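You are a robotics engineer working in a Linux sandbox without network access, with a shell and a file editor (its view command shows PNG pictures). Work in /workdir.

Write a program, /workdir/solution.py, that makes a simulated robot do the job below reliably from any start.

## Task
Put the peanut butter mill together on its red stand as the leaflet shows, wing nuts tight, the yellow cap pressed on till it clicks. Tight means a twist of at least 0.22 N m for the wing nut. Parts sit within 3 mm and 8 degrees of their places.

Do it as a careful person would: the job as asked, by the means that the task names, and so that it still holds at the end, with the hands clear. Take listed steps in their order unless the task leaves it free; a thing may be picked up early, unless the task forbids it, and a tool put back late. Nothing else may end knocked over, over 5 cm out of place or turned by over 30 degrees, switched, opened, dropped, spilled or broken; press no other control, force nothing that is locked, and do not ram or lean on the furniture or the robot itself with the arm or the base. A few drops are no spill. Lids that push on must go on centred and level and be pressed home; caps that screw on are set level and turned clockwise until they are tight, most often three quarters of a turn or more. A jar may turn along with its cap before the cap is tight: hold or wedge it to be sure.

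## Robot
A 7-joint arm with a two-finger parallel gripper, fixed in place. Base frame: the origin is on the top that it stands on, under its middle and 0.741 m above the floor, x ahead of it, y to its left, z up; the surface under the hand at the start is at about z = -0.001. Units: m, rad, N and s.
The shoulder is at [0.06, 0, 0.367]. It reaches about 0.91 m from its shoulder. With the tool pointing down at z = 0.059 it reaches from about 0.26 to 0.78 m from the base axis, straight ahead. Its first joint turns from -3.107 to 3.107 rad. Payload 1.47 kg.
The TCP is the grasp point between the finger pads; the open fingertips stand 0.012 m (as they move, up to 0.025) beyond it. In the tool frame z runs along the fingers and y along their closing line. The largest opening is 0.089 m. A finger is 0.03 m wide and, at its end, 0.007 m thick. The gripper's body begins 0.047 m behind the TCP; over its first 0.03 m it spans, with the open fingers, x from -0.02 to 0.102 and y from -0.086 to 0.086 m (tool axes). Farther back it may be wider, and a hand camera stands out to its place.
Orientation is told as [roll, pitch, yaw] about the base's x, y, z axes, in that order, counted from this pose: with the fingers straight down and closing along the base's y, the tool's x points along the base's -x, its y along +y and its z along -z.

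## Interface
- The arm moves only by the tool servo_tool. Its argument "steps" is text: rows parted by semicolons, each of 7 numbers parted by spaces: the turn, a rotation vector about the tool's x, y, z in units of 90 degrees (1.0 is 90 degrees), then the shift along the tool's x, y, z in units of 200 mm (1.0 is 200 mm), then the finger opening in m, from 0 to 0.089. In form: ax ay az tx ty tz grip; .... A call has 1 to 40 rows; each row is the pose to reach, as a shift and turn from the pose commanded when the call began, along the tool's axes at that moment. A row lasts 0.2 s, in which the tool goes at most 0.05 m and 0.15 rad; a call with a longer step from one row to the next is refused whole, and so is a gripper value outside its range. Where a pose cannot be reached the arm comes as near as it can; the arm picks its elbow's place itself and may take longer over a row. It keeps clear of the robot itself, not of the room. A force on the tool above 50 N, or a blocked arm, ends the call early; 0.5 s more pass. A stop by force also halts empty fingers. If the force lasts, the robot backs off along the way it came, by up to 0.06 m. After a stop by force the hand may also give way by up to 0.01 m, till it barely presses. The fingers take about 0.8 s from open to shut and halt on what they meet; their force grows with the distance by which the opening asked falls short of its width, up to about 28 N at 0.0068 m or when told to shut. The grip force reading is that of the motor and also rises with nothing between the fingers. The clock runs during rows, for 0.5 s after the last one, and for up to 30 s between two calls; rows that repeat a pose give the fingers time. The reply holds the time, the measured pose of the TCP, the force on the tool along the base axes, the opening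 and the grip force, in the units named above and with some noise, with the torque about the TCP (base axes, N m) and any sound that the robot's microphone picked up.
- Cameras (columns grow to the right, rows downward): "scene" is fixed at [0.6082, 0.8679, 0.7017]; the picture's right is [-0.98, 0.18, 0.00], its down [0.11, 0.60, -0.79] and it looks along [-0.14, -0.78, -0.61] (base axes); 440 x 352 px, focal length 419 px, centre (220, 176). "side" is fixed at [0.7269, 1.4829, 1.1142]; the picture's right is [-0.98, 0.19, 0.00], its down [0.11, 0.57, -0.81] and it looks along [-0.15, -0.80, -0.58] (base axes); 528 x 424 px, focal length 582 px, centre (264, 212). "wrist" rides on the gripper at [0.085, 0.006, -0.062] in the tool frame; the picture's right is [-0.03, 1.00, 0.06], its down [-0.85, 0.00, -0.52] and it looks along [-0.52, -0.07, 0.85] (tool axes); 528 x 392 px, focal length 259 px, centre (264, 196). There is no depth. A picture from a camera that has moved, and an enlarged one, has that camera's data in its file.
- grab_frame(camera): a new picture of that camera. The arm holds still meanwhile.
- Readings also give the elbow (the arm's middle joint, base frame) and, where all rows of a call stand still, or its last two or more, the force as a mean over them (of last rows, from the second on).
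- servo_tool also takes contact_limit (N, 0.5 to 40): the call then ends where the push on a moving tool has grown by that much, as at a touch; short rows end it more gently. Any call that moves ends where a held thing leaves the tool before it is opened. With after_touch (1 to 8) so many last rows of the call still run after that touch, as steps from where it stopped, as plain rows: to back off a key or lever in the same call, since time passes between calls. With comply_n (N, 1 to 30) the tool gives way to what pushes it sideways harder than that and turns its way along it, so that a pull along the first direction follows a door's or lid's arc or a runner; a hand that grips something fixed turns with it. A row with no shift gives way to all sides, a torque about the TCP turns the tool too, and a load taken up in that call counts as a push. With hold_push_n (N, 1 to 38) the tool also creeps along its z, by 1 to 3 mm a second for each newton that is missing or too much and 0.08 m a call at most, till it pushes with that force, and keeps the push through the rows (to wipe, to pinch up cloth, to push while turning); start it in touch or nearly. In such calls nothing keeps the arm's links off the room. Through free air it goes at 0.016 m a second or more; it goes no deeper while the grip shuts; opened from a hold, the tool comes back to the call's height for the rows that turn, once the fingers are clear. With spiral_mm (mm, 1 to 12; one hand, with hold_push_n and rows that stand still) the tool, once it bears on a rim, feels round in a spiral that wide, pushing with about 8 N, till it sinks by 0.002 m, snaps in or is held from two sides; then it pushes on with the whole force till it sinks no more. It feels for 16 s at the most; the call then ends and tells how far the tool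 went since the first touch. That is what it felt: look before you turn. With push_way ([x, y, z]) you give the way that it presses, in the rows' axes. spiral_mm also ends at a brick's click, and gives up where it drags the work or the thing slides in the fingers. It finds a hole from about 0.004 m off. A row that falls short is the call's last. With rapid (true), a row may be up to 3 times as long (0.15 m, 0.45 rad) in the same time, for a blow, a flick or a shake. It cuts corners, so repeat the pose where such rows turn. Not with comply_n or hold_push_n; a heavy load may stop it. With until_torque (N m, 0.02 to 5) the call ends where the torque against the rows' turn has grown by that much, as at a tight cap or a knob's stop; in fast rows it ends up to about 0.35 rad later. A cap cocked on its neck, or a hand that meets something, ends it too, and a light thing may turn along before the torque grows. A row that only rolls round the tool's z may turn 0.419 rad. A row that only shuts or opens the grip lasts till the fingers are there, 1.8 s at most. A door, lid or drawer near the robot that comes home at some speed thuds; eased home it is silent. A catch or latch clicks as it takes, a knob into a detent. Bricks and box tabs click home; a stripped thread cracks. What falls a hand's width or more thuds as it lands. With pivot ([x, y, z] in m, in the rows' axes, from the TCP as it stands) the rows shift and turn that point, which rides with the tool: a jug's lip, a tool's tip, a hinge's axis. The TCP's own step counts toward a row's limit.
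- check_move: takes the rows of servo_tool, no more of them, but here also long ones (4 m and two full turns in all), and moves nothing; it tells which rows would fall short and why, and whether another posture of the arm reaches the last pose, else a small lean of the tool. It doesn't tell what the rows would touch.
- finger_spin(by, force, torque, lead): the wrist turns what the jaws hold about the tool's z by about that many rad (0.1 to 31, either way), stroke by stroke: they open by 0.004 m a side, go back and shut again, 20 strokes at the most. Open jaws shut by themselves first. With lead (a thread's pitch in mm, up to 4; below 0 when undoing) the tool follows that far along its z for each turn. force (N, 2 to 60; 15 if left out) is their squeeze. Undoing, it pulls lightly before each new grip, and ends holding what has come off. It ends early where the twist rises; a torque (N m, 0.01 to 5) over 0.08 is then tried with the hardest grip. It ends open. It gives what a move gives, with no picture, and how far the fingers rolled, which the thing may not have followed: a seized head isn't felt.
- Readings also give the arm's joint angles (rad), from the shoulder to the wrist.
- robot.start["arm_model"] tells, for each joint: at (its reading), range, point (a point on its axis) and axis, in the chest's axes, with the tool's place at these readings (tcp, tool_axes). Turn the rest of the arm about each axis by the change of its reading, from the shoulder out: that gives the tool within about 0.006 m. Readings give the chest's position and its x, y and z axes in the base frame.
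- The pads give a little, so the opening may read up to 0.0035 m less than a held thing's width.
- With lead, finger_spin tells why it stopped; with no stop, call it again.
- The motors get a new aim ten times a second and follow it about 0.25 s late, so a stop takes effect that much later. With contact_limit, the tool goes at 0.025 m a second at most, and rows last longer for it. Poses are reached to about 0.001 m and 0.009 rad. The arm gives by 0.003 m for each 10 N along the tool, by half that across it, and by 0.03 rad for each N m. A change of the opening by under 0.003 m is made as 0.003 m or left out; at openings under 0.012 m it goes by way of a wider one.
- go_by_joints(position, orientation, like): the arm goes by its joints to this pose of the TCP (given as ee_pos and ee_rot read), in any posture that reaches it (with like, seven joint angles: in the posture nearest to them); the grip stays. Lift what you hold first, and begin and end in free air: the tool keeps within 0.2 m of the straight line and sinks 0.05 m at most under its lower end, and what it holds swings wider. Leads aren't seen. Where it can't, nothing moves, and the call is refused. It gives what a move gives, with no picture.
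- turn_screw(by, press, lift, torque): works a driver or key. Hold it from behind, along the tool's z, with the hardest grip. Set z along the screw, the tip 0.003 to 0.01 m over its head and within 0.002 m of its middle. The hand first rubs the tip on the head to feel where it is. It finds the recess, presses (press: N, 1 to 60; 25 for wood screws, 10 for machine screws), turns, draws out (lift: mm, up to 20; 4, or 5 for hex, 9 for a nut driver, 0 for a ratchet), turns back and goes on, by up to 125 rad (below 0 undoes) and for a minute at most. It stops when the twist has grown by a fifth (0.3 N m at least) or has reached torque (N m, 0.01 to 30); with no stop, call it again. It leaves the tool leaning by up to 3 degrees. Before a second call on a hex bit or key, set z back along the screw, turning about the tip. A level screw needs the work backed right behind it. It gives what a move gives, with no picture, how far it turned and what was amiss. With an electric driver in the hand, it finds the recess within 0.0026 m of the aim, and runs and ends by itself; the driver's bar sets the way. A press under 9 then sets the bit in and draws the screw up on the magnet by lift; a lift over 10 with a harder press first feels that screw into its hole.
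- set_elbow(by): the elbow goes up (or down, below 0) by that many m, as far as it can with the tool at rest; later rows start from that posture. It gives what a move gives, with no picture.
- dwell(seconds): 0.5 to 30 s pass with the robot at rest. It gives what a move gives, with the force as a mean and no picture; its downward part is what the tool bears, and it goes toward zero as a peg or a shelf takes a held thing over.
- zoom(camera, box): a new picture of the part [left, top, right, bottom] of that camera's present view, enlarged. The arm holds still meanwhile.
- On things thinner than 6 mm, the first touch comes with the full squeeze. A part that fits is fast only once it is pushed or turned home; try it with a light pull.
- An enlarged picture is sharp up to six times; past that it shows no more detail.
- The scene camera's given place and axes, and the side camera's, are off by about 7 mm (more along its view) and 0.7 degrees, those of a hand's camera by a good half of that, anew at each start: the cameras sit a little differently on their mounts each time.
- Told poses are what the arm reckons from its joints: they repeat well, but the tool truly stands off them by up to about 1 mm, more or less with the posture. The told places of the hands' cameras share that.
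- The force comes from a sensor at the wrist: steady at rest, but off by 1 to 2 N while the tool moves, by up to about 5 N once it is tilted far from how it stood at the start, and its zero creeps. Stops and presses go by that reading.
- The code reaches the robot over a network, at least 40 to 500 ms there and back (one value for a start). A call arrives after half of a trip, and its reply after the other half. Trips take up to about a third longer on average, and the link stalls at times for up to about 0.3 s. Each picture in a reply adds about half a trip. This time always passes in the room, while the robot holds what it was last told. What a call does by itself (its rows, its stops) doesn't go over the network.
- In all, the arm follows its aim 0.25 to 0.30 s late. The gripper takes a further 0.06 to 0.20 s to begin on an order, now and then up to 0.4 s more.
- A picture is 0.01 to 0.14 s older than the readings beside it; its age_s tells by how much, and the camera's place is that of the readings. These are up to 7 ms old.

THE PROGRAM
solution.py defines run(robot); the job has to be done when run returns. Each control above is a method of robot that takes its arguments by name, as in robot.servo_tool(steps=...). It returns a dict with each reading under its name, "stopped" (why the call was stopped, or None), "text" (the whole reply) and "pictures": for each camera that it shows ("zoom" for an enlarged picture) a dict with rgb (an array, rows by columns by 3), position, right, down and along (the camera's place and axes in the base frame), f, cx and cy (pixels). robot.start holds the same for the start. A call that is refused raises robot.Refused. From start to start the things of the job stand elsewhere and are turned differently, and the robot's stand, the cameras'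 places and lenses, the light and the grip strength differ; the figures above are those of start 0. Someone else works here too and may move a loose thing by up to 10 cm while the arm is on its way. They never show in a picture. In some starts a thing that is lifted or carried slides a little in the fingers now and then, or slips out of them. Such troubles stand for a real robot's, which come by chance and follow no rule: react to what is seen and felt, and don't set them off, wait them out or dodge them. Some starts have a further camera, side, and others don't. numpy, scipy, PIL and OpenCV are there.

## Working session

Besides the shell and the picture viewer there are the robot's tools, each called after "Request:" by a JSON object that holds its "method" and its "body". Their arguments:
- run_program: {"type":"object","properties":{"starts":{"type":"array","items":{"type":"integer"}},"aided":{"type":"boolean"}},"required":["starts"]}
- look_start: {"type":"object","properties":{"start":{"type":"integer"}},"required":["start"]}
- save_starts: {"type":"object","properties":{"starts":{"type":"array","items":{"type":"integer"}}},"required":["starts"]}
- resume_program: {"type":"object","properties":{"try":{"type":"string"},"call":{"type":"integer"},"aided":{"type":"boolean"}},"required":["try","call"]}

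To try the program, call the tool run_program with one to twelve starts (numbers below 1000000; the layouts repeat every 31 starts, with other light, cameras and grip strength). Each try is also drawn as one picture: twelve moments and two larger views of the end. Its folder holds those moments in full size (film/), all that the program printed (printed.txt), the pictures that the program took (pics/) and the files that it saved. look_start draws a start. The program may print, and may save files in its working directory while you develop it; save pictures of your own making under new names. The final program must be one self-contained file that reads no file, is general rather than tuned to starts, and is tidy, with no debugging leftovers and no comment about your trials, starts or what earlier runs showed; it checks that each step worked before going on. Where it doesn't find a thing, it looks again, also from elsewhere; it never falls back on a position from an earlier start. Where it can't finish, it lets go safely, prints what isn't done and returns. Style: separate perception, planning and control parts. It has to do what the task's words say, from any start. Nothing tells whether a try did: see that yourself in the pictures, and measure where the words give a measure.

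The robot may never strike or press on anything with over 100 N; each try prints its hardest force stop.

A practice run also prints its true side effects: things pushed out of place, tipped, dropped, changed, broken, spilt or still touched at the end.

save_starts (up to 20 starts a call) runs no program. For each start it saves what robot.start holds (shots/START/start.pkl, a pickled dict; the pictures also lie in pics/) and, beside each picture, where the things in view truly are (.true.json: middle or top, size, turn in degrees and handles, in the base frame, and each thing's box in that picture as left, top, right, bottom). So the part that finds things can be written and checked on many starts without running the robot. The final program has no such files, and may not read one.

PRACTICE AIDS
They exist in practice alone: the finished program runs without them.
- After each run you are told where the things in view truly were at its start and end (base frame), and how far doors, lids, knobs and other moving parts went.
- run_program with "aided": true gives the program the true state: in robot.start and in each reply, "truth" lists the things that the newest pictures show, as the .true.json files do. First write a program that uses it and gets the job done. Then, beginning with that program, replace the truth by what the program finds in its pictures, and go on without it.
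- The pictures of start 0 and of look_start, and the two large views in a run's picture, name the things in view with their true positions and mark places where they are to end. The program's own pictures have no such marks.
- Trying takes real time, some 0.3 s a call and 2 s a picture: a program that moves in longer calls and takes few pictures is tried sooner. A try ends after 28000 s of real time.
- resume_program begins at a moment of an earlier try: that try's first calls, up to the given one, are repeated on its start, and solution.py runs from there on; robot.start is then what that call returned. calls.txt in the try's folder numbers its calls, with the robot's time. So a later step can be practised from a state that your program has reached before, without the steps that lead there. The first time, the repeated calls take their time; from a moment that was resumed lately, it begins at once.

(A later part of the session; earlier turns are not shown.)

```bash
cd /workdir && cat src/52_grasp.py src/60_control.py src/62_eye.py
```

```text
@dataclass(frozen=True)
class Step:
    """A step of the leaflet, in the stand's axes (mm).

    The part goes down at x. Its foot passes the ledges, heights at which it may catch
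    on the mill, and ends at the height seat.
    """
    kind: Kind
    ledges: tuple
    seat: float
    x: float = 0.0

    @property
    def entry(self):
        return self.ledges[0]

    @property
    def rise(self):
        """The length (m) of its way down."""
        return (self.entry - self.seat) * MM


SPINDLE_TOP, HEX_TOP, STUD_TOP = 207.4, 191.2, 136.0
STUDS = (-STUD_X, STUD_X)
STEPS = (Step(BUSH, (BOWL_FLOOR,), 44.3),
         Step(RING, (75,), 75),
         Step(SPINDLE, (83, 75), 47),
         Step(PLATE, (SPINDLE_TOP, HEX_TOP), 88),
         Step(WORM, (SPINDLE_TOP, HEX_TOP), 109.2),
         *(Step(SPACER, (STUD_TOP,), 80, x) for x in STUDS),
         Step(UPPER, (SPINDLE_TOP, STUD_TOP), 97.9),
         *(Step(SPRING, (STUD_TOP,), 106.8, x) for x in STUDS),
         *(Step(NUT, (STUD_TOP,), 131.2, x) for x in STUDS),
         Step(HOPPER, (SPINDLE_TOP, 123.3), 112.3),
         Step(CRANK, (SPINDLE_TOP, HEX_TOP), 175.2),
         Step(CAP, (SPINDLE_TOP,), 198.8))

PAD_SPOTS = np.array(list(itertools.product(np.arange(-14, 14.5, 2), [0], -np.arange(2, 32, 0.4)))) * MM


@dataclass(frozen=True)
class Grip:
    """A way to take a part (mm): the pads lie on two lines along its axis, from low to top.

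    The lines are centred on x, in the part's axes, but for ahead (towards the camera's side)
    and aside. The camera's side faces any of the yaws. The pads stay above floor. With a lean
    outside leans, the grip only serves to move the part about on the table. A rough grip takes
    the part as a lump on the table, whichever way it lies, and may turn it.
    """
    width: float
    low: float
    top: float
    floor: float = None
    x: float = 0.0
    ahead: float = 0.0
    aside: float = 0.0
    yaws: tuple = tuple(circle(24))
    leans: tuple = (-0.25, 0.85)
    rough: bool = False
    cost: float = 0.0

    def hold(self, body, yaw, axes, table_z):
        """The tool's best pose with these axes, and how firmly it holds (up to 1)."""
        across = towards(yaw + np.pi / 2)
        middle = self.x * X + self.aside * across + self.ahead * towards(yaw)
        lines = np.array([[body.point(*(middle + side * across + z * Z))
                           for z in self.top + spaced(6, 1) * (self.low - self.top)]
                          for side in (-self.width / 2, self.width / 2)])
        lines[..., 2] = np.maximum(lines[..., 2], table_z + 3.5 * MM)
        tips = lines[:, 0].mean(0) - PAD_SPOTS @ axes.T
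        corners = tips[:, None] + PAD_HALF * np.outer((-1, 1), axes[:, 0])
        clear = (corners[..., 2] > table_z + 1.5 * MM).all(1)
        if axes[:, 2] @ body.pose.R[:, 2] < -0.3:
            clear &= (body.pose.local(corners)[..., 2] > (self.floor or self.low) * body.scale * MM).all(1)
        on_pads = (lines - tips[:, None, None]) @ axes
        inside = np.minimum(PAD_HALF - np.abs(on_pads[..., 0]), -on_pads[..., 2])
        firmness = np.clip(inside / (3 * MM), 0, 1).mean(2).min(1) * clear
        best = (firmness - 8 * np.abs(on_pads[..., 0].mean((1, 2))) + 2 * PAD_SPOTS[:, 2]
                + 20 * np.minimum(inside, 6 * MM).mean((1, 2))).argmax()
        return Pose(tips[best] - fingertip(self.width * body.scale * MM) * axes[:, 2], axes), firmness[best]


ACROSS, NO_LEAN = (np.pi / 2, -np.pi / 2), (9, 9)
GRIPS = {
    BUSH: [Grip(32, 23.4, 30.7), Grip(32, 21.7, 30.7, floor=2, leans=NO_LEAN)],
    RING: [Grip(32, 1.5, 8)],
    SPINDLE: [Grip(12, 105, 130, floor=95, yaws=tuple(circle(6) + HEX / 2), leans=(-0.5, 1.2)),
              Grip(12, 70, 90, floor=60, yaws=ACROSS, leans=(0.6, 1.3), cost=1.5)],
    PLATE: [Grip(28, 10.5, 21.2)],
    WORM: [Grip(21, 46, 66, floor=42)],
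    SPACER: [Grip(18, 6, 17.9, floor=3, ahead=7), Grip(18, 6, 17.9, floor=2)],
    UPPER: [Grip(52, 11, 25.4)],
    SPRING: [Grip(15.7, 3, 15.7, floor=2)],
    NUT: [Grip(38, 12.6, 20.3, floor=-12, yaws=ACROSS, leans=(-1.4, 1.6)),
          Grip(38, 5, 10, floor=1.5, leans=NO_LEAN, rough=True, cost=2.0)],
    HOPPER: [Grip(5.3, 48.5, 59, aside=side * 47.35) for side in (-1, 1)],
    CRANK: [Grip(14.6, 1.5, 7, x=38, yaws=(np.pi,)), Grip(25, 8.5, 20, cost=1.0),
            Grip(23.6, 25, 52, floor=10, x=103, leans=NO_LEAN, cost=2.0)],
    CAP: [Grip(22.9, 3, 13)],
}
LEANS = (0, 0.2, -0.2, 0.4, -0.4, 0.55, -0.55, 0.67, 0.8, 0.95, 1.1)


def holds(part, table_z):
    """The ways to hold a resting part: grip, lean against its axis, tool pose and cost."""
    for grip in GRIPS[part.kind]:
        body = part.body.at(Pose(np.r_[part.body.middle[:2], table_z])) if grip.rough else part.body
        for yaw, lean in itertools.product(grip.yaws, LEANS):
            axes = leaning(body.pose.yaw + yaw, lean)
            own = body.pose.R.T @ axes
            if abs(own[2, 1]) < 0.1:
                tool, firmness = grip.hold(body, yaw, axes, table_z)
                if firmness > 0.15:
                    yield grip, np.arctan2(own[2, 0], -own[2, 2]), tool, grip.cost + 2 * (1 - firmness)


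@dataclass
class Access:
    """The tool's poses from a grasp up into free air, and the opening that there is room for."""
    path: list
    opening: float
    cost: float


@dataclass
class Transfer:
    """How a part is taken, and put where the goal is."""
    grip: Grip
    source: Access
    target: Access
    goal: Body
    cost: float


def cheapest(options):
    return min(filter(None, options), key=lambda option: option.cost, default=None)


class Planner:
    """Chooses grasps and places for the parts of a scene."""

    def __init__(self, model, scene, camera):
        self.model, self.scene, self.camera = model, scene, camera

    def room(self, *but):
        return Room(self.scene.bodies(*but) + [self.scene.wall], self.scene.table_z, self.camera)

    def strain(self, tool):
        """A cost for how far the wrist leans and turns."""
        twist = wrap(heading(tool.R[:, 0]) - self.model.bearing(tool.p))
        return 0.6 * abs(tool.R[2, 0]) - 0.2 * tool.R[2, 0] + 0.02 * twist ** 2

    def access(self, room, tool, openings, rises, body=None):
        """The best way to the tool's pose, or None; on its way back it first goes up by any of the rises.

        The body is what it is to grasp there.
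        """
        joints = self.model.solve(tool) if room.for_hand(tool, openings[-1], 1 * MM) > 0.8 * MM else None
        if joints is None or room.for_arm(self.model.forward(joints)[1]) < 0.01:
            return None
        back, itself, found = -tool.R[:, 2], body and Room([body], -np.inf, self.camera), []
        ways = (0.06 * Z, 0.02 * Z + 0.08 * back, 0.09 * unit(back * [1, 1, 0.15]),
                *(0.06 * Z + 0.03 * towards(heading(tool.R[:, 1]) + circle(4))))
        for rank, (rise, way) in enumerate(itertools.product(rises, ways)):
            path = [tool, tool.shifted(rise * Z), tool.shifted(rise * Z + way)]
            if found and cheapest(found).cost < 0.1 * rank or room.for_hand(path[-1], openings[-1], 0.013) < 0.012:
                continue
            if body and any(room.for_points(body.skin[::3] + rise * Z + share * way, 4 * MM) < 3 * MM
                            for share in spaced(8, 1)):
                continue
            postures = [self.model.solve(pose) for pose in path[1:]]
            if any(q is None or np.abs(q - joints).max() > 1.0 for q in postures):
                continue
            cost = 0.1 * rank + 0.5 * max(self.model.awkwardness(q) for q in (joints, *postures))
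            poses = [tool] + [a.blend(b, share) for a, b in zip(path, path[1:])
                              for share in spaced(norm(b.p - a.p), 0.014)]
            for narrower, opening in enumerate(openings):
                gap = min(room.for_hand(pose, opening, 6 * MM) for pose in poses)
                if gap > 1.2 * MM and not (body and any(itself.for_hand(pose, opening, 1 * MM) < 0.5 * MM
                                                        for pose in poses)):
                    found.append(Access(path, opening, cost + 0.4 * narrower + 1.5 * (1 - gap / (6 * MM)) ** 2))
                    if gap > 5 * MM:
                        return cheapest(found)
        return cheapest(found)

    def transfer(self, part, goals, rise=0.016, fitting=False):
        """A good transfer of a part to any of the goals (bodies), or None."""
        room, lifts = self.room(part), self.lifts(part)
        known, options, best = {}, [], None

        def access(body, tool, grip, spares, rises):
            key = (np.round(np.r_[tool.p, tool.R.ravel()] * 1e4).astype(int).tobytes(), grip.width, spares)
            if key not in known:
                openings = (grip.width * body.scale + np.array(spares)) * MM
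                known[key] = self.access(room, tool, openings, rises, body)
            return known[key]

        def is_better(cost):
            return not best or cost < best.cost - 0.1 - 0.004 * len(known)

        for grip, lean, tool, cost in holds(part, self.scene.table_z):
            if not fitting or grip.leans[0] <= lean <= grip.leans[1]:
                hold, cost = part.body.pose.inverse() @ tool, cost + self.strain(tool)
                options += [(cost + self.strain(end), grip, tool, end, goal)
                            for goal in goals for end in [goal.pose @ hold] if end.R[2, 2] < 0.05]
        for cost, grip, tool, end, goal in sorted(options, key=lambda option: option[0]):
            source = is_better(cost) and access(part.body, tool, grip, (16, 7), lifts)
            target = source and is_better(cost + source.cost) and access(goal, end, grip, (7,), (rise,))
            if target:
                best = cheapest([best, Transfer(grip, source, target, goal, cost + source.cost + target.cost)])
        return best

    def lifts(self, part):
        """By how much a part may rise before it moves aside: enough to come off what it is threaded on."""
        stand, foot = self.scene.stand, part.body.pose.p
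        for step in STEPS:
            mouth = stand.point(step.x, 0, step.entry)
            if step.kind is part.kind and norm((mouth - foot)[:2]) < 0.015:
                return (max(mouth[2] - foot[2], 0) + 0.01,)
        return (0.045,) if part.kind is SPINDLE and part.body.pose.tilt < 0.3 else (0.01, 0.003)

    def seat(self, step):
        """The step's part as it sits in the end."""
        stand, spindle = self.scene.stand, self.scene.of_kind(SPINDLE)[0].body
        yaw = stand.pose.yaw
        if step.kind in (PLATE, WORM, CRANK):
            yaw += wrap(spindle.pose.yaw - yaw, HEX)
        return Body(step.kind.shape, Pose(stand.point(step.x, 0, step.seat), turn(Z * yaw)), stand.scale)

    def to_seat(self, part, step):
        seat = self.seat(step)
        count = round(2 * np.pi / step.kind.period) if step.kind.period and step.kind is not NUT else 24
        goals = [seat.at(seat.pose.turned(Z * yaw)) for yaw in circle(count)]
        return self.transfer(part, goals, step.rise * seat.scale + 0.016, fitting=True)

    def free_spots(self, part):
        """Roomy places on the table within easy reach, the best first."""
        scene = self.scene
        chart = Chart(scene.stand.pose.p, 0.45, 0.015)
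        places = chart.points(np.dstack(np.meshgrid(*[np.arange(chart.count)] * 2)))
        things = np.vstack([body.skin[::4, :2] for body in scene.bodies(part)])
        sides = unit(np.roll(scene.corners, -1, 0) - scene.corners)
        inward = np.cross(Z, sides) * np.sign(np.cross(sides[0], sides[1])[2])
        inside = ((places[..., None, :] - scene.corners) * inward).sum(-1).min(-1)
        merit = (np.minimum(cKDTree(things).query(places[..., :2])[0], 0.13)
                 - 0.2 * np.abs(self.model.span(places) - 0.47) - 0.05 * norm(places - part.body.middle))
        usable = ((inside > 0.12) & (np.abs(self.model.span(places) - 0.47) < 0.17)
                  & (scene.wall.pose.local(places)[..., 1] < -0.08))
        return list(itertools.islice(chart.peaks(np.where(usable, merit, -1), 0.08, -0.5), 4))

    def to_table(self, part):
        """A transfer that leaves the part more upright, or else where it is easier to take."""
        tilt = np.arctan2(*part.body.pose.R[2, 1:])
        spots, room = self.free_spots(part), self.room(part)

        def resting(spot, angle):
            return [part.kind.resting(spot, turn(Z * yaw) @ turn(X * angle), part.body.scale) for yaw in circle(24)]

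        def is_handy(body):
            """Whether the hand gets at the top of a lying body."""
            axes = leaning(heading(-body.pose.R[:, 2]), max(LEANS))
            tool = Pose(np.r_[body.middle[:2], self.scene.table_z + 0.017] - 0.025 * axes[:, 2], axes)
            access = self.access(room, tool, [0.06], [0.01])
            return access and access.cost + self.strain(tool) < 0.8

        for angle in sorted(a for a in np.radians(part.kind.tilts) if abs(a) < abs(tilt) - 0.3 and part.kind is not NUT):
            for spot in spots:
                plan = self.transfer(part, resting(spot, angle))
                if plan:
                    return plan
        for spot in spots:
            plan = self.transfer(part, [b for b in resting(spot, tilt) if abs(np.sin(tilt)) < 0.3 or is_handy(b)])
            if plan:
                return plan
        return None

    def aside(self, part, plan):
        """The transfer of a held part, changed to end on a free spot or else where it began."""
        room, hold = self.room(part), plan.goal.pose.inverse() @ plan.target.path[0]
        for spot, rotation in itertools.product(self.free_spots(part), (plan.goal.pose.R, part.body.pose.R)):
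            goals = [part.kind.resting(spot, turn(Z * yaw) @ rotation, part.body.scale) for yaw in circle(12)]
            if np.abs(np.abs(part.kind.tilts) - np.degrees(goals[0].pose.tilt)).min() < 5:
                for goal in sorted(goals, key=lambda goal: self.strain(goal.pose @ hold)):
                    if access := self.access(room, goal.pose @ hold, [plan.target.opening], [0.016], goal):
                        return replace(plan, target=access, goal=goal)
        return replace(plan, target=plan.source, goal=part.body)

    def neighbours(self, part):
        """The loose parts that may be in the hand's way to this one, the nearest first."""
        gaps = {other: norm(other.body.skin - part.body.middle).min() for other in self.scene.parts
                if other.body and not other.fitted and other is not part and other.kind not in (BLOCK, SPINDLE)}
        return sorted((other for other in gaps if gaps[other] < 0.1), key=gaps.get)

    def from_above(self, part, tips, yaws):
        """The best way for shut, upright fingers to that point on a fitted part, or None."""
        room = self.room(part)
        ways = [self.access(room, Pose(tips + fingertip(0) * Z, leaning(yaw)), [0.0], [0.008]) for yaw in yaws]
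        return cheapest(way and replace(way, cost=way.cost + self.strain(way.path[0])) for way in ways)


# =============================================================================
# Control
# =============================================================================

class Setback(Exception):
    """A step did not work out; it may be tried again."""


class Arm:
    """Moves the arm and keeps track of its readings and of the pose last commanded."""

    def __init__(self, robot):
        self.robot = robot
        self.model = ArmModel(robot.start)
        self.opening = min(robot.start["grip_width"], FULL_OPENING)
        self.has_clicked = False
        self.read(robot.start)
        self.aim = self.tool

    def read(self, reply):
        self.tool = Pose(np.array(reply["ee_pos"]),
                         Rotation.from_euler("xyz", reply["ee_rot"]).as_matrix() @ TOOL_DOWN)
        self.joints = np.array(reply["joint angles"])
        self.force = np.array(reply.get("mean force", reply["ft_force"]))
        self.torque = np.array(reply["moment"])
        self.width = reply["grip_width"]
        self.has_clicked |= bool(re.search("heard: .*(click|snap)", reply["text"]))
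        self.stopped = reply["stopped"] or ("out of reach" if "out of reach" in reply["text"] else None)

    @property
    def is_holding(self):
        return self.width > self.opening + 2 * MM

    def servo(self, poses, **options):
        """One servo call through these poses; tells whether it ran to its end."""
        begin, end, rows = self.aim, poses[-1], []
        for pose in poses:
            step = begin.inverse() @ pose
            numbers = (*turn_vector(step.R) / (np.pi / 2), *step.p / 0.2, min(self.opening, 0.0888))
            rows.append(" ".join(f"{n:.6f}" for n in numbers))
        try:
            self.read(self.robot.servo_tool(steps="; ".join(rows), **options))
        except self.robot.Refused as refusal:
            raise Setback(f"a move was refused ({refusal})")
        way = end.p - begin.p
        if not self.stopped:
            self.aim = end if norm(self.tool.p - end.p) < 4 * MM or norm(self.force) > 4 else self.tool
        elif "on the row's line" in self.stopped and begin.apart(end)[1] < 0.02:
            self.aim = begin.blend(end, (self.tool.p - begin.p) @ way / max(way @ way, 1e-12))
        else:
            self.aim = self.tool
        return not self.stopped

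    def follow(self, poses, **options):
        return all(self.servo(poses[k:k + 40], **options) for k in range(0, len(poses), 40))

    def line(self, *corners, step=0.03):
        """Poses in short steps from the present aim through the corners."""
        poses = []
        for a, b in zip((self.aim, *corners), corners):
            count = int(max(np.divide(a.apart(b), (step, 0.12)))) + 1
            poses += [a.blend(b, (k + 1) / count) for k in range(count)]
        return poses

    def move(self, pose, step=0.03, rest=0, **options):
        return self.follow(self.line(pose, step=step) + [pose] * rest, **options)

    def feel(self, pose, limit, step=4 * MM):
        """Moves slowly towards the pose; tells whether it got there without a touch."""
        return self.move(pose, step, contact_limit=limit)

    def grip(self, opening):
        opening = float(np.clip(opening, 0, FULL_OPENING))
        if abs(opening - self.opening) > 1 * MM:
            self.opening = opening
            self.follow([self.aim] * 2)

    def swing_to(self, pose, joints, halvings=3):
        """Goes to a pose by the joints, in the given posture; in shorter legs if it is refused."""
        angles = Rotation.from_matrix(pose.R @ TOOL_DOWN).as_euler("xyz")
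        try:
            self.read(self.robot.go_by_joints(position=pose.p.tolist(), orientation=angles.tolist(),
                                              like=joints.tolist()))
        except self.robot.Refused:
            halfway = (self.joints + joints) / 2
            if not halvings or np.abs(joints - halfway).max() < 0.1:
                return self.move(pose)
            return (self.swing_to(self.model.forward(halfway)[0], halfway, halvings - 1)
                    and self.swing_to(pose, joints, halvings - 1))
        arrived = not self.stopped and self.tool.apart(pose)[0] < 5 * MM
        self.aim = pose if arrived else self.tool
        return arrived

    def travel(self, pose, room, load=None):
        """Goes to a pose through free air; tells whether it got there."""
        goal = self.model.solve(pose)
        route = goal is not None and plan_route(self.model, room, self.joints, goal, self.width, load)
        if not route:
            return False
        poses = [self.model.forward(joints)[0] for joints in route[:-1]] + [pose]
        return all(self.swing_to(*leg) for leg in zip(poses, route))


class Eye:
    """The wrist camera."""

    def __init__(self, robot, arm):
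        self.robot, self.arm = robot, arm
        self.lens = View(robot.start["pictures"]["wrist"])
        self.told_mount = arm.tool.inverse() @ self.lens.told
        self.correction = Pose()

    @property
    def mount(self):
        return self.told_mount @ self.correction

    def enlarge(self, corner, size):
        box = [int(round(n)) for n in (*corner, *(corner + size))]
        return self.robot.zoom(camera="wrist", box=box)["pictures"]["zoom"]

    def view(self, picture):
        view = View(picture, self.correction)
        view.hand = Body(finger_shape(round(self.arm.width / MM)), view.told @ self.told_mount.inverse())
        return view

    def wide(self):
        return self.view(self.robot.grab_frame(camera="wrist")["pictures"]["wrist"])

    def quarters(self):
        size = 0.55 * self.lens.size
        return [self.view(self.enlarge((self.lens.size - size) * corner, size))
                for corner in itertools.product((0, 1), repeat=2)]

    def close_up(self, points, margin):
        """An enlarged picture that holds these points, with a margin (a length) round them."""
        local = (self.arm.tool @ self.mount).local(np.atleast_2d(points))
        scale = self.lens.f / np.maximum(local[:, 2:], 0.02)
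        low, high = ((local[:, :2] - margin) * scale).min(0), ((local[:, :2] + margin) * scale).max(0)
        finest = max(1 / 6, 0.16 * MM * scale.mean())
        size = self.lens.size * np.clip(((high - low) / self.lens.size).max(), finest, 1)
        corner = np.clip(self.lens.centre + (low + high - size) / 2, 0, self.lens.size - size)
        return self.view(self.enlarge(corner, size))
```

```bash
cd /workdir && cat src/64_scout.py src/66_fitter.py src/70_job.py
```

```text
class Scout:
    """Takes the camera round the table."""

    def __init__(self, arm, eye):
        self.arm, self.eye = arm, eye

    def sweep(self, angles):
        """The angles in the order that spares the wrist a long turn."""
        return angles[::-1] if self.arm.joints[6] < 0 else angles

    def pan(self, height):
        """Wide pictures all round the hand's place."""
        place, views = np.r_[self.arm.tool.p[:2], height], []
        for angle in self.sweep((-2.36, -0.79, 0.79, 2.36)):
            pose = Pose(place, leaning(self.arm.model.bearing(place) + angle))
            joints = self.arm.model.solve(pose)
            if joints is not None and self.arm.swing_to(pose, joints):
                views.append(self.eye.wide())
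        return views

    def circle(self, middle, radius, height, angles, room):
        """Stops with the camera looking down from each of some places round the middle."""
        mount, bearing = self.eye.mount, self.arm.model.bearing(middle)
        down = np.arctan2(-mount.R[0, 2], mount.R[2, 2])
        self.arm.grip(FULL_OPENING)
        for angle in self.sweep(angles):
            place = middle + radius * towards(bearing + angle) + height * Z
            for share, lean in ((0.6, down), (0.3, down), (0.6, 0.25), (0.3, 0.25), (0.3, 0.8)):
                axes = leaning(bearing + share * angle, lean)
                pose = Pose(place - axes @ mount.p, axes)
                if room.for_hand(pose, FULL_OPENING) > 0.025 and self.arm.travel(pose, room):
                    yield
                    break

    def fit_stand(self, stand, wides, close_ups, others, table_z=None):
        """Corrects the camera's mount in all these views, and the stand with it."""
        self.eye.correction, table_z = calibrate(wides, stand.pose.p, table_z)
        for view in (*close_ups, *others):
            view.pose = view.told @ self.eye.correction
        stand = stand.at(Pose(np.r_[stand.pose.p[:2], table_z], stand.pose.R))
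        guesses = [replace(stand, scale=scale) for scale in np.arange(0.88, 1.07, 0.02)]
        stand = scan(guesses, close_ups, 0.015, 2 * MM)[0][1]
        return refine(stand, close_ups, reach=3 * MM, x=0.01, y=0.01, yaw=0.1, scale=0.05)

    def touch_bowl(self, stand, room):
        """The height of the bowl's floor, by touch."""
        arm, opening = self.arm, 0.03
        floor = stand.point(0, 0, BOWL_FLOOR) + fingertip(opening) * Z
        bearing = arm.model.bearing(floor)
        pose = Pose(floor, leaning(bearing + wrap(stand.pose.yaw + np.pi / 2 - bearing, np.pi)))
        arm.grip(opening)
        if not (arm.travel(pose.shifted(0.11 * Z), room) and arm.move(pose.shifted(0.015 * Z))):
            raise Setback("the stand is out of reach")
        if arm.feel(pose.shifted(-0.015 * Z), 2.5):
            raise Setback("the stand's bowl is not where it was seen")
        height = arm.tool.p[2] - fingertip(arm.width)
        arm.move(pose.shifted(0.11 * Z))
        return height

    def survey(self):
        """Finds the stand, the leaflet and the parts, and corrects the camera's mount."""
        pan, stand = [], None
        for height in (0.42, 0.52, 0.33):
            if not stand:
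                pan += self.pan(height)
                stand = find_stand(pan, self.arm.tool.p)
        if not stand:
            raise Setback("the red stand is not to be seen")
        behind = stand.pose @ Pose(0.3 * Y)
        room = Room([stand, Body(LEAFLET, behind), Body(WALL, behind), Body(ROBOT_BASE, Pose())],
                    stand.pose.p[2], self.eye.mount)
        wides, quarters, close_ups = [], [], []
        for _ in self.circle(stand.pose.p, 0.2, 0.56, (-2.6, -1.57, -0.52, 0.52, 1.57, 2.6), room):
            wides.append(self.eye.wide())
            quarters += self.eye.quarters()
            close_ups.append(self.eye.close_up(stand.skin[::20], 0.008))
        if len(wides) < 2:
            raise Setback("the camera cannot be taken round the stand")
        stand = self.fit_stand(stand, pan + wides, close_ups, quarters)
        table_z = self.touch_bowl(stand, room) - BOWL_FLOOR * stand.scale * MM
        stand = self.fit_stand(stand, pan + wides, close_ups, quarters, table_z)
        scene = Scene(stand, find_leaflet(pan + wides, stand) or Body(LEAFLET, behind), wides)
        scene.identify(wides, quarters, stand.pose.p, 0.55, fallen=False)
        return scene

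    def search(self, planner, part, step):
        """Looks for a missing part: round the place where it was lost, then all over the table."""
        scene, room = planner.scene, planner.room()
        rounds = [(place, 0.1, 0.4, (-2.1, 0, 2.1), 0.25) for place in part.lost_at[-1:]]
        rounds += [(scene.stand.pose.p, 0.25, 0.5, (-2.7, -1.8, -0.9, 0, 0.9, 1.8, 2.7), 0.65)]
        for place, radius, height, angles, half in rounds:
            wides, quarters = [], []
            span = np.clip(self.arm.model.span(place), 0.3, 0.6)
            middle = self.arm.model.shoulder + span * towards(self.arm.model.bearing(place))
            for _ in self.circle(np.r_[middle[:2], scene.table_z], radius, height, angles, room):
                wides.append(self.eye.wide())
                quarters += self.eye.quarters()
            scene.review(quarters)
            scene.identify(wides, quarters, place, half, fallen=True)
            if not part.body:
                scene.spot_threaded(part, planner.seat(step), step.rise * scene.scale, quarters)
            if part.body:
                return
        raise Setback(f"the {part.kind.name} is not to be seen")


class Hand:
    """Takes parts, carries them and sets them down."""

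    def __init__(self, arm, eye, planner):
        self.arm, self.eye, self.planner, self.scene = arm, eye, planner, planner.scene
        self.part = self.plan = self.load = None

    @property
    def held(self):
        """The held part's body, where it is now."""
        return self.load.at(self.arm.tool @ self.load.pose)

    def check(self, arrived):
        if self.load and not self.arm.is_holding:
            raise Setback(f"the {self.part.kind.name} slipped out of the fingers")
        if not arrived:
            raise Setback("the arm did not get through")

    def go(self, pose):
        distance, angle = self.arm.aim.apart(pose)
        if distance < 0.012 and angle < 0.06:
            self.check(self.arm.move(pose))
        else:
            self.check(self.arm.travel(pose, self.planner.room(self.part), self.load))

    def approach(self, part, make_plan):
        """Goes over the part and looks at it closely; gives the transfer that suits it, or None."""
        for _ in range(4):
            plan = make_plan()
            if not plan:
                return None
            self.arm.grip(plan.source.opening)
            self.go(plan.source.path[-1])
            before = part.body.pose
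            if not self.scene.refit(part, self.eye.close_up(part.body.skin, 0.012)):
                raise Setback(f"the {part.kind.name} is not where it was")
            shift, angle = before.apart(part.body.pose)
            if shift < 4 * MM and angle < 0.05:
                change = part.body.pose @ before.inverse()
                plan.source.path = [change @ pose for pose in plan.source.path]
                return plan
        raise Setback(f"the {part.kind.name} does not keep still")

    def take(self, part, plan):
        arm, (grasp, risen, clear) = self.arm, plan.source.path
        near = risen.blend(clear, 0.25)
        if not (arm.move(near) and arm.follow(arm.line(risen, grasp) + [grasp], contact_limit=5)):
            arm.follow(arm.line(near, clear))
            raise Setback(f"the fingers met something over the {part.kind.name}")
        arm.grip(0)
        misfit = abs(arm.width - plan.grip.width * part.body.scale * MM)
        if not arm.is_holding or misfit > 4 * MM and not plan.grip.rough:
            arm.grip(plan.source.opening)
            arm.follow(arm.line(risen, clear))
            raise Setback(f"the {part.kind.name} is not between the fingers")
        arm.has_clicked = False
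        self.part, self.plan, self.load = part, plan, part.body.at(arm.tool.inverse() @ part.body.pose)
        self.check(arm.follow(arm.line(risen, clear, step=0.015)))

    def look(self):
        """Looks how the part lies between the fingers."""
        view = self.eye.close_up(self.held.skin, 0.01)
        body = locate_held(self.held, view, self.scene.bodies(self.part))
        if body:
            self.load = body.at(self.arm.tool.inverse() @ body.pose)

    def bring(self):
        """Takes the held part to just over where it goes."""
        _, hover, clear = self.plan.target.path
        self.go(clear)
        self.check(self.arm.move(hover, rest=2))
        if not self.plan.grip.rough:
            self.look()

    def aim_for(self, goal):
        """The pose to command so that the held part is at the goal (a pose)."""
        pose, period = self.held.pose, self.part.kind.period
        rotation = between(pose.R[:, 2], goal.R[:, 2])
        if period and self.part.kind is not NUT and goal.tilt < 0.1:
            rotation = turn(Z * wrap(turn_vector(goal.R @ (rotation @ pose.R).T)[2], period)) @ rotation
        axes = rotation @ self.arm.tool.R
        return Pose(goal.p - axes @ self.load.pose.p, axes)

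    @property
    def swing(self):
        """By how much the held part has tipped between the fingers."""
        planned = self.plan.target.path[0].R.T @ self.plan.goal.pose.R[:, 2]
        return norm(planned - self.load.pose.R[:, 2])

    def release(self):
        """Opens, and leaves as planned."""
        arm, (_, risen, clear) = self.arm, self.plan.target.path
        self.part.body = self.held
        self.part = self.load = None
        arm.grip(self.plan.target.opening)
        up = Pose(np.r_[arm.aim.p[:2], max(risen.p[2], arm.aim.p[2])], arm.aim.R)
        self.check(arm.follow(arm.line(up, up.shifted(clear.p - risen.p))))

    def set_down(self):
        """Puts the held part on the table, which rights it if it has tipped between the fingers."""
        arm, part, plan = self.arm, self.part, self.plan
        self.bring()
        aim = self.aim_for(plan.goal.pose) if self.swing < 0.15 else plan.target.path[0]
        self.check(arm.move(Pose(np.r_[aim.p[:2], arm.aim.p[2]], aim.R), rest=1))
        for limit in (2.5, 6, 6):
            if arm.tool.p[2] > aim.p[2] + 2 * MM:
                arm.feel(aim.shifted(-5 * MM * Z), limit, 2 * MM)
                self.check(True)
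        self.release()
        part.body = plan.goal

    def recover(self):
        """Gets the hand free after a setback; a part that it still holds is set aside."""
        if self.load and self.arm.is_holding:
            self.rise()
            self.check(True)
            self.plan = self.planner.aside(self.part, self.plan)
            self.set_down()
        elif self.load:
            self.part.body = self.held
            self.scene.forget(self.part)
            self.part = self.load = None
        self.rise()

    def rise(self):
        """Goes straight up until there is room round the hand and what it holds."""
        arm, room = self.arm, self.planner.room(self.part)
        for height in np.arange(0, 0.2, 0.01):
            pose = arm.aim.shifted(height * Z)
            points = pose.apply(self.load.skin if self.load else fingertip(arm.width) * Z[None])
            if min(room.for_hand(pose, arm.width), room.for_points(points), points[:, 2].min() - room.table_z) > 0.015:
                break
        if height:
            arm.move(pose, 0.01, contact_limit=20)


PROBES = [np.array(probe) for probe in (
    (1, 0), (-1, 0), (0, 1), (0, -1), (1, 1), (-1, -1), (1, -1), (-1, 1), (2, 0), (-2, 0), (0, 2), (0, -2))]
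NUT_END, NUT_PITCH = 122.5, 1.25
WING_OPENING = 14 * MM
TIGHT = 0.29
SLACK = 2.5 * MM
MOST_SWING = 0.25


class Fitter:
    """Puts parts on the mill and makes them fast."""

    def __init__(self, hand):
        self.hand, self.arm, self.eye = hand, hand.arm, hand.eye
        self.planner, self.scene = hand.planner, hand.scene

    def find_mouth(self, step, goal):
        """The goal's pose, set over the hole, stud or spindle as the camera sees it from here."""
        stand, hand = self.scene.stand, self.hand
        host = self.scene.of_kind(SPINDLE)[0].body if step.entry == SPINDLE_TOP else stand
        view = self.eye.close_up(stand.point(step.x, 0, step.entry), 0.03)
        others = [body for body in self.scene.bodies(hand.part) if body is not host] + [hand.held]
        return goal.pose.shifted((host.pose.p - stand.pose.p) * [1, 1, 0] + locate_host(host, view, others))

    def lower(self, step, seat):
        """Feels down, slowly past the ledges; gives the height over the seat at which the part bears."""
        aim = self.hand.aim_for(seat)
        ledges = (np.array([*step.ledges, step.seat]) - step.seat) * self.scene.scale * MM
        heights = [self.arm.aim.p[2] - aim.p[2]]
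        while heights[-1] > -6 * MM:
            heights.append(heights[-1] - np.clip(np.abs(heights[-1] - ledges).min() / 3, 1 * MM, 5 * MM))
        self.arm.follow([aim.shifted(height * Z) for height in heights[1:]],
                        contact_limit=2.5 if step.kind is NUT else 5)
        self.hand.check(True)
        return self.hand.held.pose.p[2] - seat.p[2]

    def work_in(self, step, seat):
        """Lowers the held part; where it bears too early it looks again and tries a little to the side."""
        arm, hand = self.arm, self.hand
        twist = 0.07 if step.kind.period == HEX or step.kind is CRANK else 0.015 if step.kind is UPPER else 0
        gap = self.lower(step, seat)
        while gap > SLACK:
            push = unit(arm.force[:2]) * (norm(arm.force[:2]) > 1.5)
            tries = [seat.shifted(np.r_[probe, 0] * MM) for probe in sorted(PROBES, key=lambda p: norm(p - push))]
            tries[1:1] = [seat.turned(Z * side * twist) for side in (1, -1) if twist]
            for count, other in enumerate(tries):
                hand.check(arm.move(Pose(np.r_[arm.aim.p[:2], arm.tool.p[2] + 2.5 * MM], arm.aim.R), rest=1))
                if count % 5 == 0:
                    hand.look()
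                if hand.swing > MOST_SWING:
                    return False
                hand.check(arm.move(hand.aim_for(other).shifted((gap + 2.5 * MM) * Z), rest=1))
                before, gap = gap, self.lower(step, other)
                if gap < max(SLACK, before - 2 * MM):
                    seat = other
                    break
            else:
                return False
        return True

    def insert(self, step):
        """Puts the held part in its place, lets go, and looks whether it sits."""
        hand, part, goal = self.hand, self.hand.part, self.hand.plan.goal
        hand.bring()
        if hand.swing > MOST_SWING:
            raise Setback(f"the {part.kind.name} has tipped between the fingers")
        seat = self.find_mouth(step, goal)
        over = (step.rise * goal.scale + 5 * MM) * Z
        hand.check(self.arm.move(hand.aim_for(seat).shifted(over), rest=2))
        if not self.work_in(step, seat):
            raise Setback(f"the {part.kind.name} does not go down to its seat")
        hand.release()
        self.scene.spot_seated(part, goal, [self.eye.close_up(goal.skin, 0.01)])
        if not part.fitted:
            raise Setback(f"the {part.kind.name} is not seen in its seat")

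    def wind(self, place, first, last, step, zero):
        """Turns the gripped nut from one yaw to another, or till it is tight; tells whether it is."""
        arm, yaws = self.arm, np.linspace(first, last, int((first - last) / step) + 2)[1:]
        arm.follow([Pose(place, leaning(yaw)) for yaw in yaws], until_torque=0.1)
        twists = [0.1 if arm.stopped else arm.torque[2] - zero]
        while twists[-1] > 0.07 and min(twists[-2:]) < TIGHT and len(twists) < 12:
            arm.follow([arm.aim.turned(-Z * np.clip(1.4 * (TIGHT + 0.02 - twists[-1]), 0, 0.1))] * 3)
            twists.append(arm.torque[2] - zero)
        return len(twists) > 1 and min(twists[-2:]) >= TIGHT

    def tighten(self, nut):
        """Screws a wing nut down by half turns until it is tight."""
        arm, hand, stand = self.arm, self.hand, self.scene.stand
        last = arm.model.bearing(nut.body.pose.p) - np.pi / 2

        def on_wings(yaw, height):
            tips = stand.point(0, 0, max(height + 13, STUD_TOP + 1.5))[2]
            return Pose(np.r_[nut.body.pose.p[:2], tips + fingertip(4 * MM)], leaning(yaw))

        height = (nut.body.pose.p - stand.pose.p)[2] / stand.scale / MM
        arm.grip(WING_OPENING)
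        now = last + (nut.body.pose.yaw - last) % np.pi
        hand.go(on_wings(now, height).shifted(0.07 * Z))
        self.scene.spot_seated(nut, nut.body, [self.eye.close_up(nut.body.skin, 0.01)])
        if not nut.fitted:
            raise Setback("the wing nut is not on its stud")
        yaw, zeros = last + (nut.body.pose.yaw - last) % np.pi, []
        for _ in range(24):
            grasp = on_wings(yaw, height)
            back = [Pose(grasp.p + 0.013 * Z, leaning(a)) for a in np.linspace(now, yaw, int(abs(yaw - now) / 0.38) + 2)]
            hand.check(arm.follow(arm.line(back[0]) + back[1:] + [back[-1], grasp, grasp], contact_limit=6))
            zeros.append(arm.torque[2])
            arm.grip(0)
            if not 2 * MM < arm.width < 6 * MM:
                arm.grip(WING_OPENING)
                raise Setback("the wing nut's wings are not between the fingers")
            tight = self.wind(grasp.p, yaw, last, 0.26 if height > NUT_END + 2 else 0.1, np.mean(zeros[-6:]))
            height = max(NUT_END, height - NUT_PITCH * (yaw - last) / (2 * np.pi))
            nut.body = nut.body.at(Pose(np.r_[nut.body.pose.p[:2], stand.point(0, 0, height)[2]], turn(Z * arm.tool.yaw)))
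            arm.grip(WING_OPENING)
            if tight:
                hand.check(arm.move(arm.aim.shifted(0.09 * Z)))
                return
            now, yaw = last + 1 + wrap(arm.aim.yaw - last - 1), last + np.pi
        raise Setback("the wing nut does not get tight")

    def press(self, cap):
        """Presses on the cap with shut fingers, harder and harder, until it clicks."""
        arm, hand = self.arm, self.hand
        access = self.planner.from_above(cap, cap.body.point(0, 0, 16), circle(12))
        if not access:
            raise Setback("there is no room to press on the cap")
        top, risen, clear = access.path
        arm.grip(0)
        hand.go(clear)
        hand.check(arm.move(risen.shifted(6 * MM * Z), rest=1))
        if arm.feel(top.shifted(-6 * MM * Z), 3, 2 * MM):
            cap.fitted = False
            raise Setback("the cap is not under the fingers")
        for push in (10, 17, 24, 30, 35, 38):
            if not arm.has_clicked:
                arm.follow([arm.aim] * 8, hold_push_n=push)
        if not arm.has_clicked:
            arm.feel(arm.aim.shifted(-3 * MM * Z), 7, 0.3 * MM)
        hand.check(arm.follow(arm.line(risen, clear)))
        if not arm.has_clicked:
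            raise Setback("the cap has not clicked")


# =============================================================================
# The job
# =============================================================================

ATTEMPTS = 6


class Job:
    """Works through the leaflet's steps."""

    def __init__(self, robot):
        self.arm = Arm(robot)
        self.eye = Eye(robot, self.arm)
        self.scout = Scout(self.arm, self.eye)
        self.hand, self.placed = None, {}

    def prepare(self):
        self.scene = self.scout.survey()
        self.planner = Planner(self.arm.model, self.scene, self.eye.mount)
        self.hand = Hand(self.arm, self.eye, self.planner)
        self.fitter = Fitter(self.hand)

    def shift(self, part):
        """Moves a part to a better place or posture on the table; tells whether there was one."""
        plan = self.hand.approach(part, lambda: self.planner.to_table(part))
        if plan:
            self.hand.take(part, plan)
            self.hand.set_down()
        return plan is not None

    def place(self, step):
        """Brings a part to the step's seat, by way of the table if it needs another grip."""
        hand, planner = self.hand, self.planner
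        part = min((p for p in self.scene.of_kind(step.kind) if not p.fitted), key=lambda p: not p.body)
        self.placed[step] = part
        if not part.body:
            self.scout.search(planner, part, step)
        for _ in range(6):
            if plan := hand.approach(part, lambda: planner.to_seat(part, step)):
                hand.take(part, plan)
                return self.fitter.insert(step)
            if not any(self.shift(other) for other in (part, *planner.neighbours(part))):
                break
        self.scene.forget(part)
        raise Setback(f"there is no way to take the {part.kind.name}")

    def do(self, step):
        if step not in self.placed or not self.placed[step].fitted:
            self.place(step)
        if step.kind is NUT:
            self.fitter.tighten(self.placed[step])
        if step.kind is CAP:
            self.fitter.press(self.placed[step])

    def withdraw(self):
        """Leaves the hand empty and well clear of everything."""
        self.hand.recover()
        self.arm.move(self.arm.aim.shifted(0.1 * Z))
        self.arm.grip(FULL_OPENING)

    def persist(self, action, *arguments):
        """Tries an action until it works; tells whether it did."""
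        for attempt in range(ATTEMPTS):
            try:
                if attempt and self.hand:
                    self.hand.recover()
                action(*arguments)
                return True
            except Setback as setback:
                print(f"Setback: {setback}.")
        return False


def run(robot):
    job, left = Job(robot), list(STEPS)
    if job.persist(job.prepare):
        while left and job.persist(job.do, left[0]):
            left.pop(0)
        job.persist(job.withdraw)
    print("Not done: " + ", ".join(step.kind.name for step in left) if left else "The mill is put together.")
```

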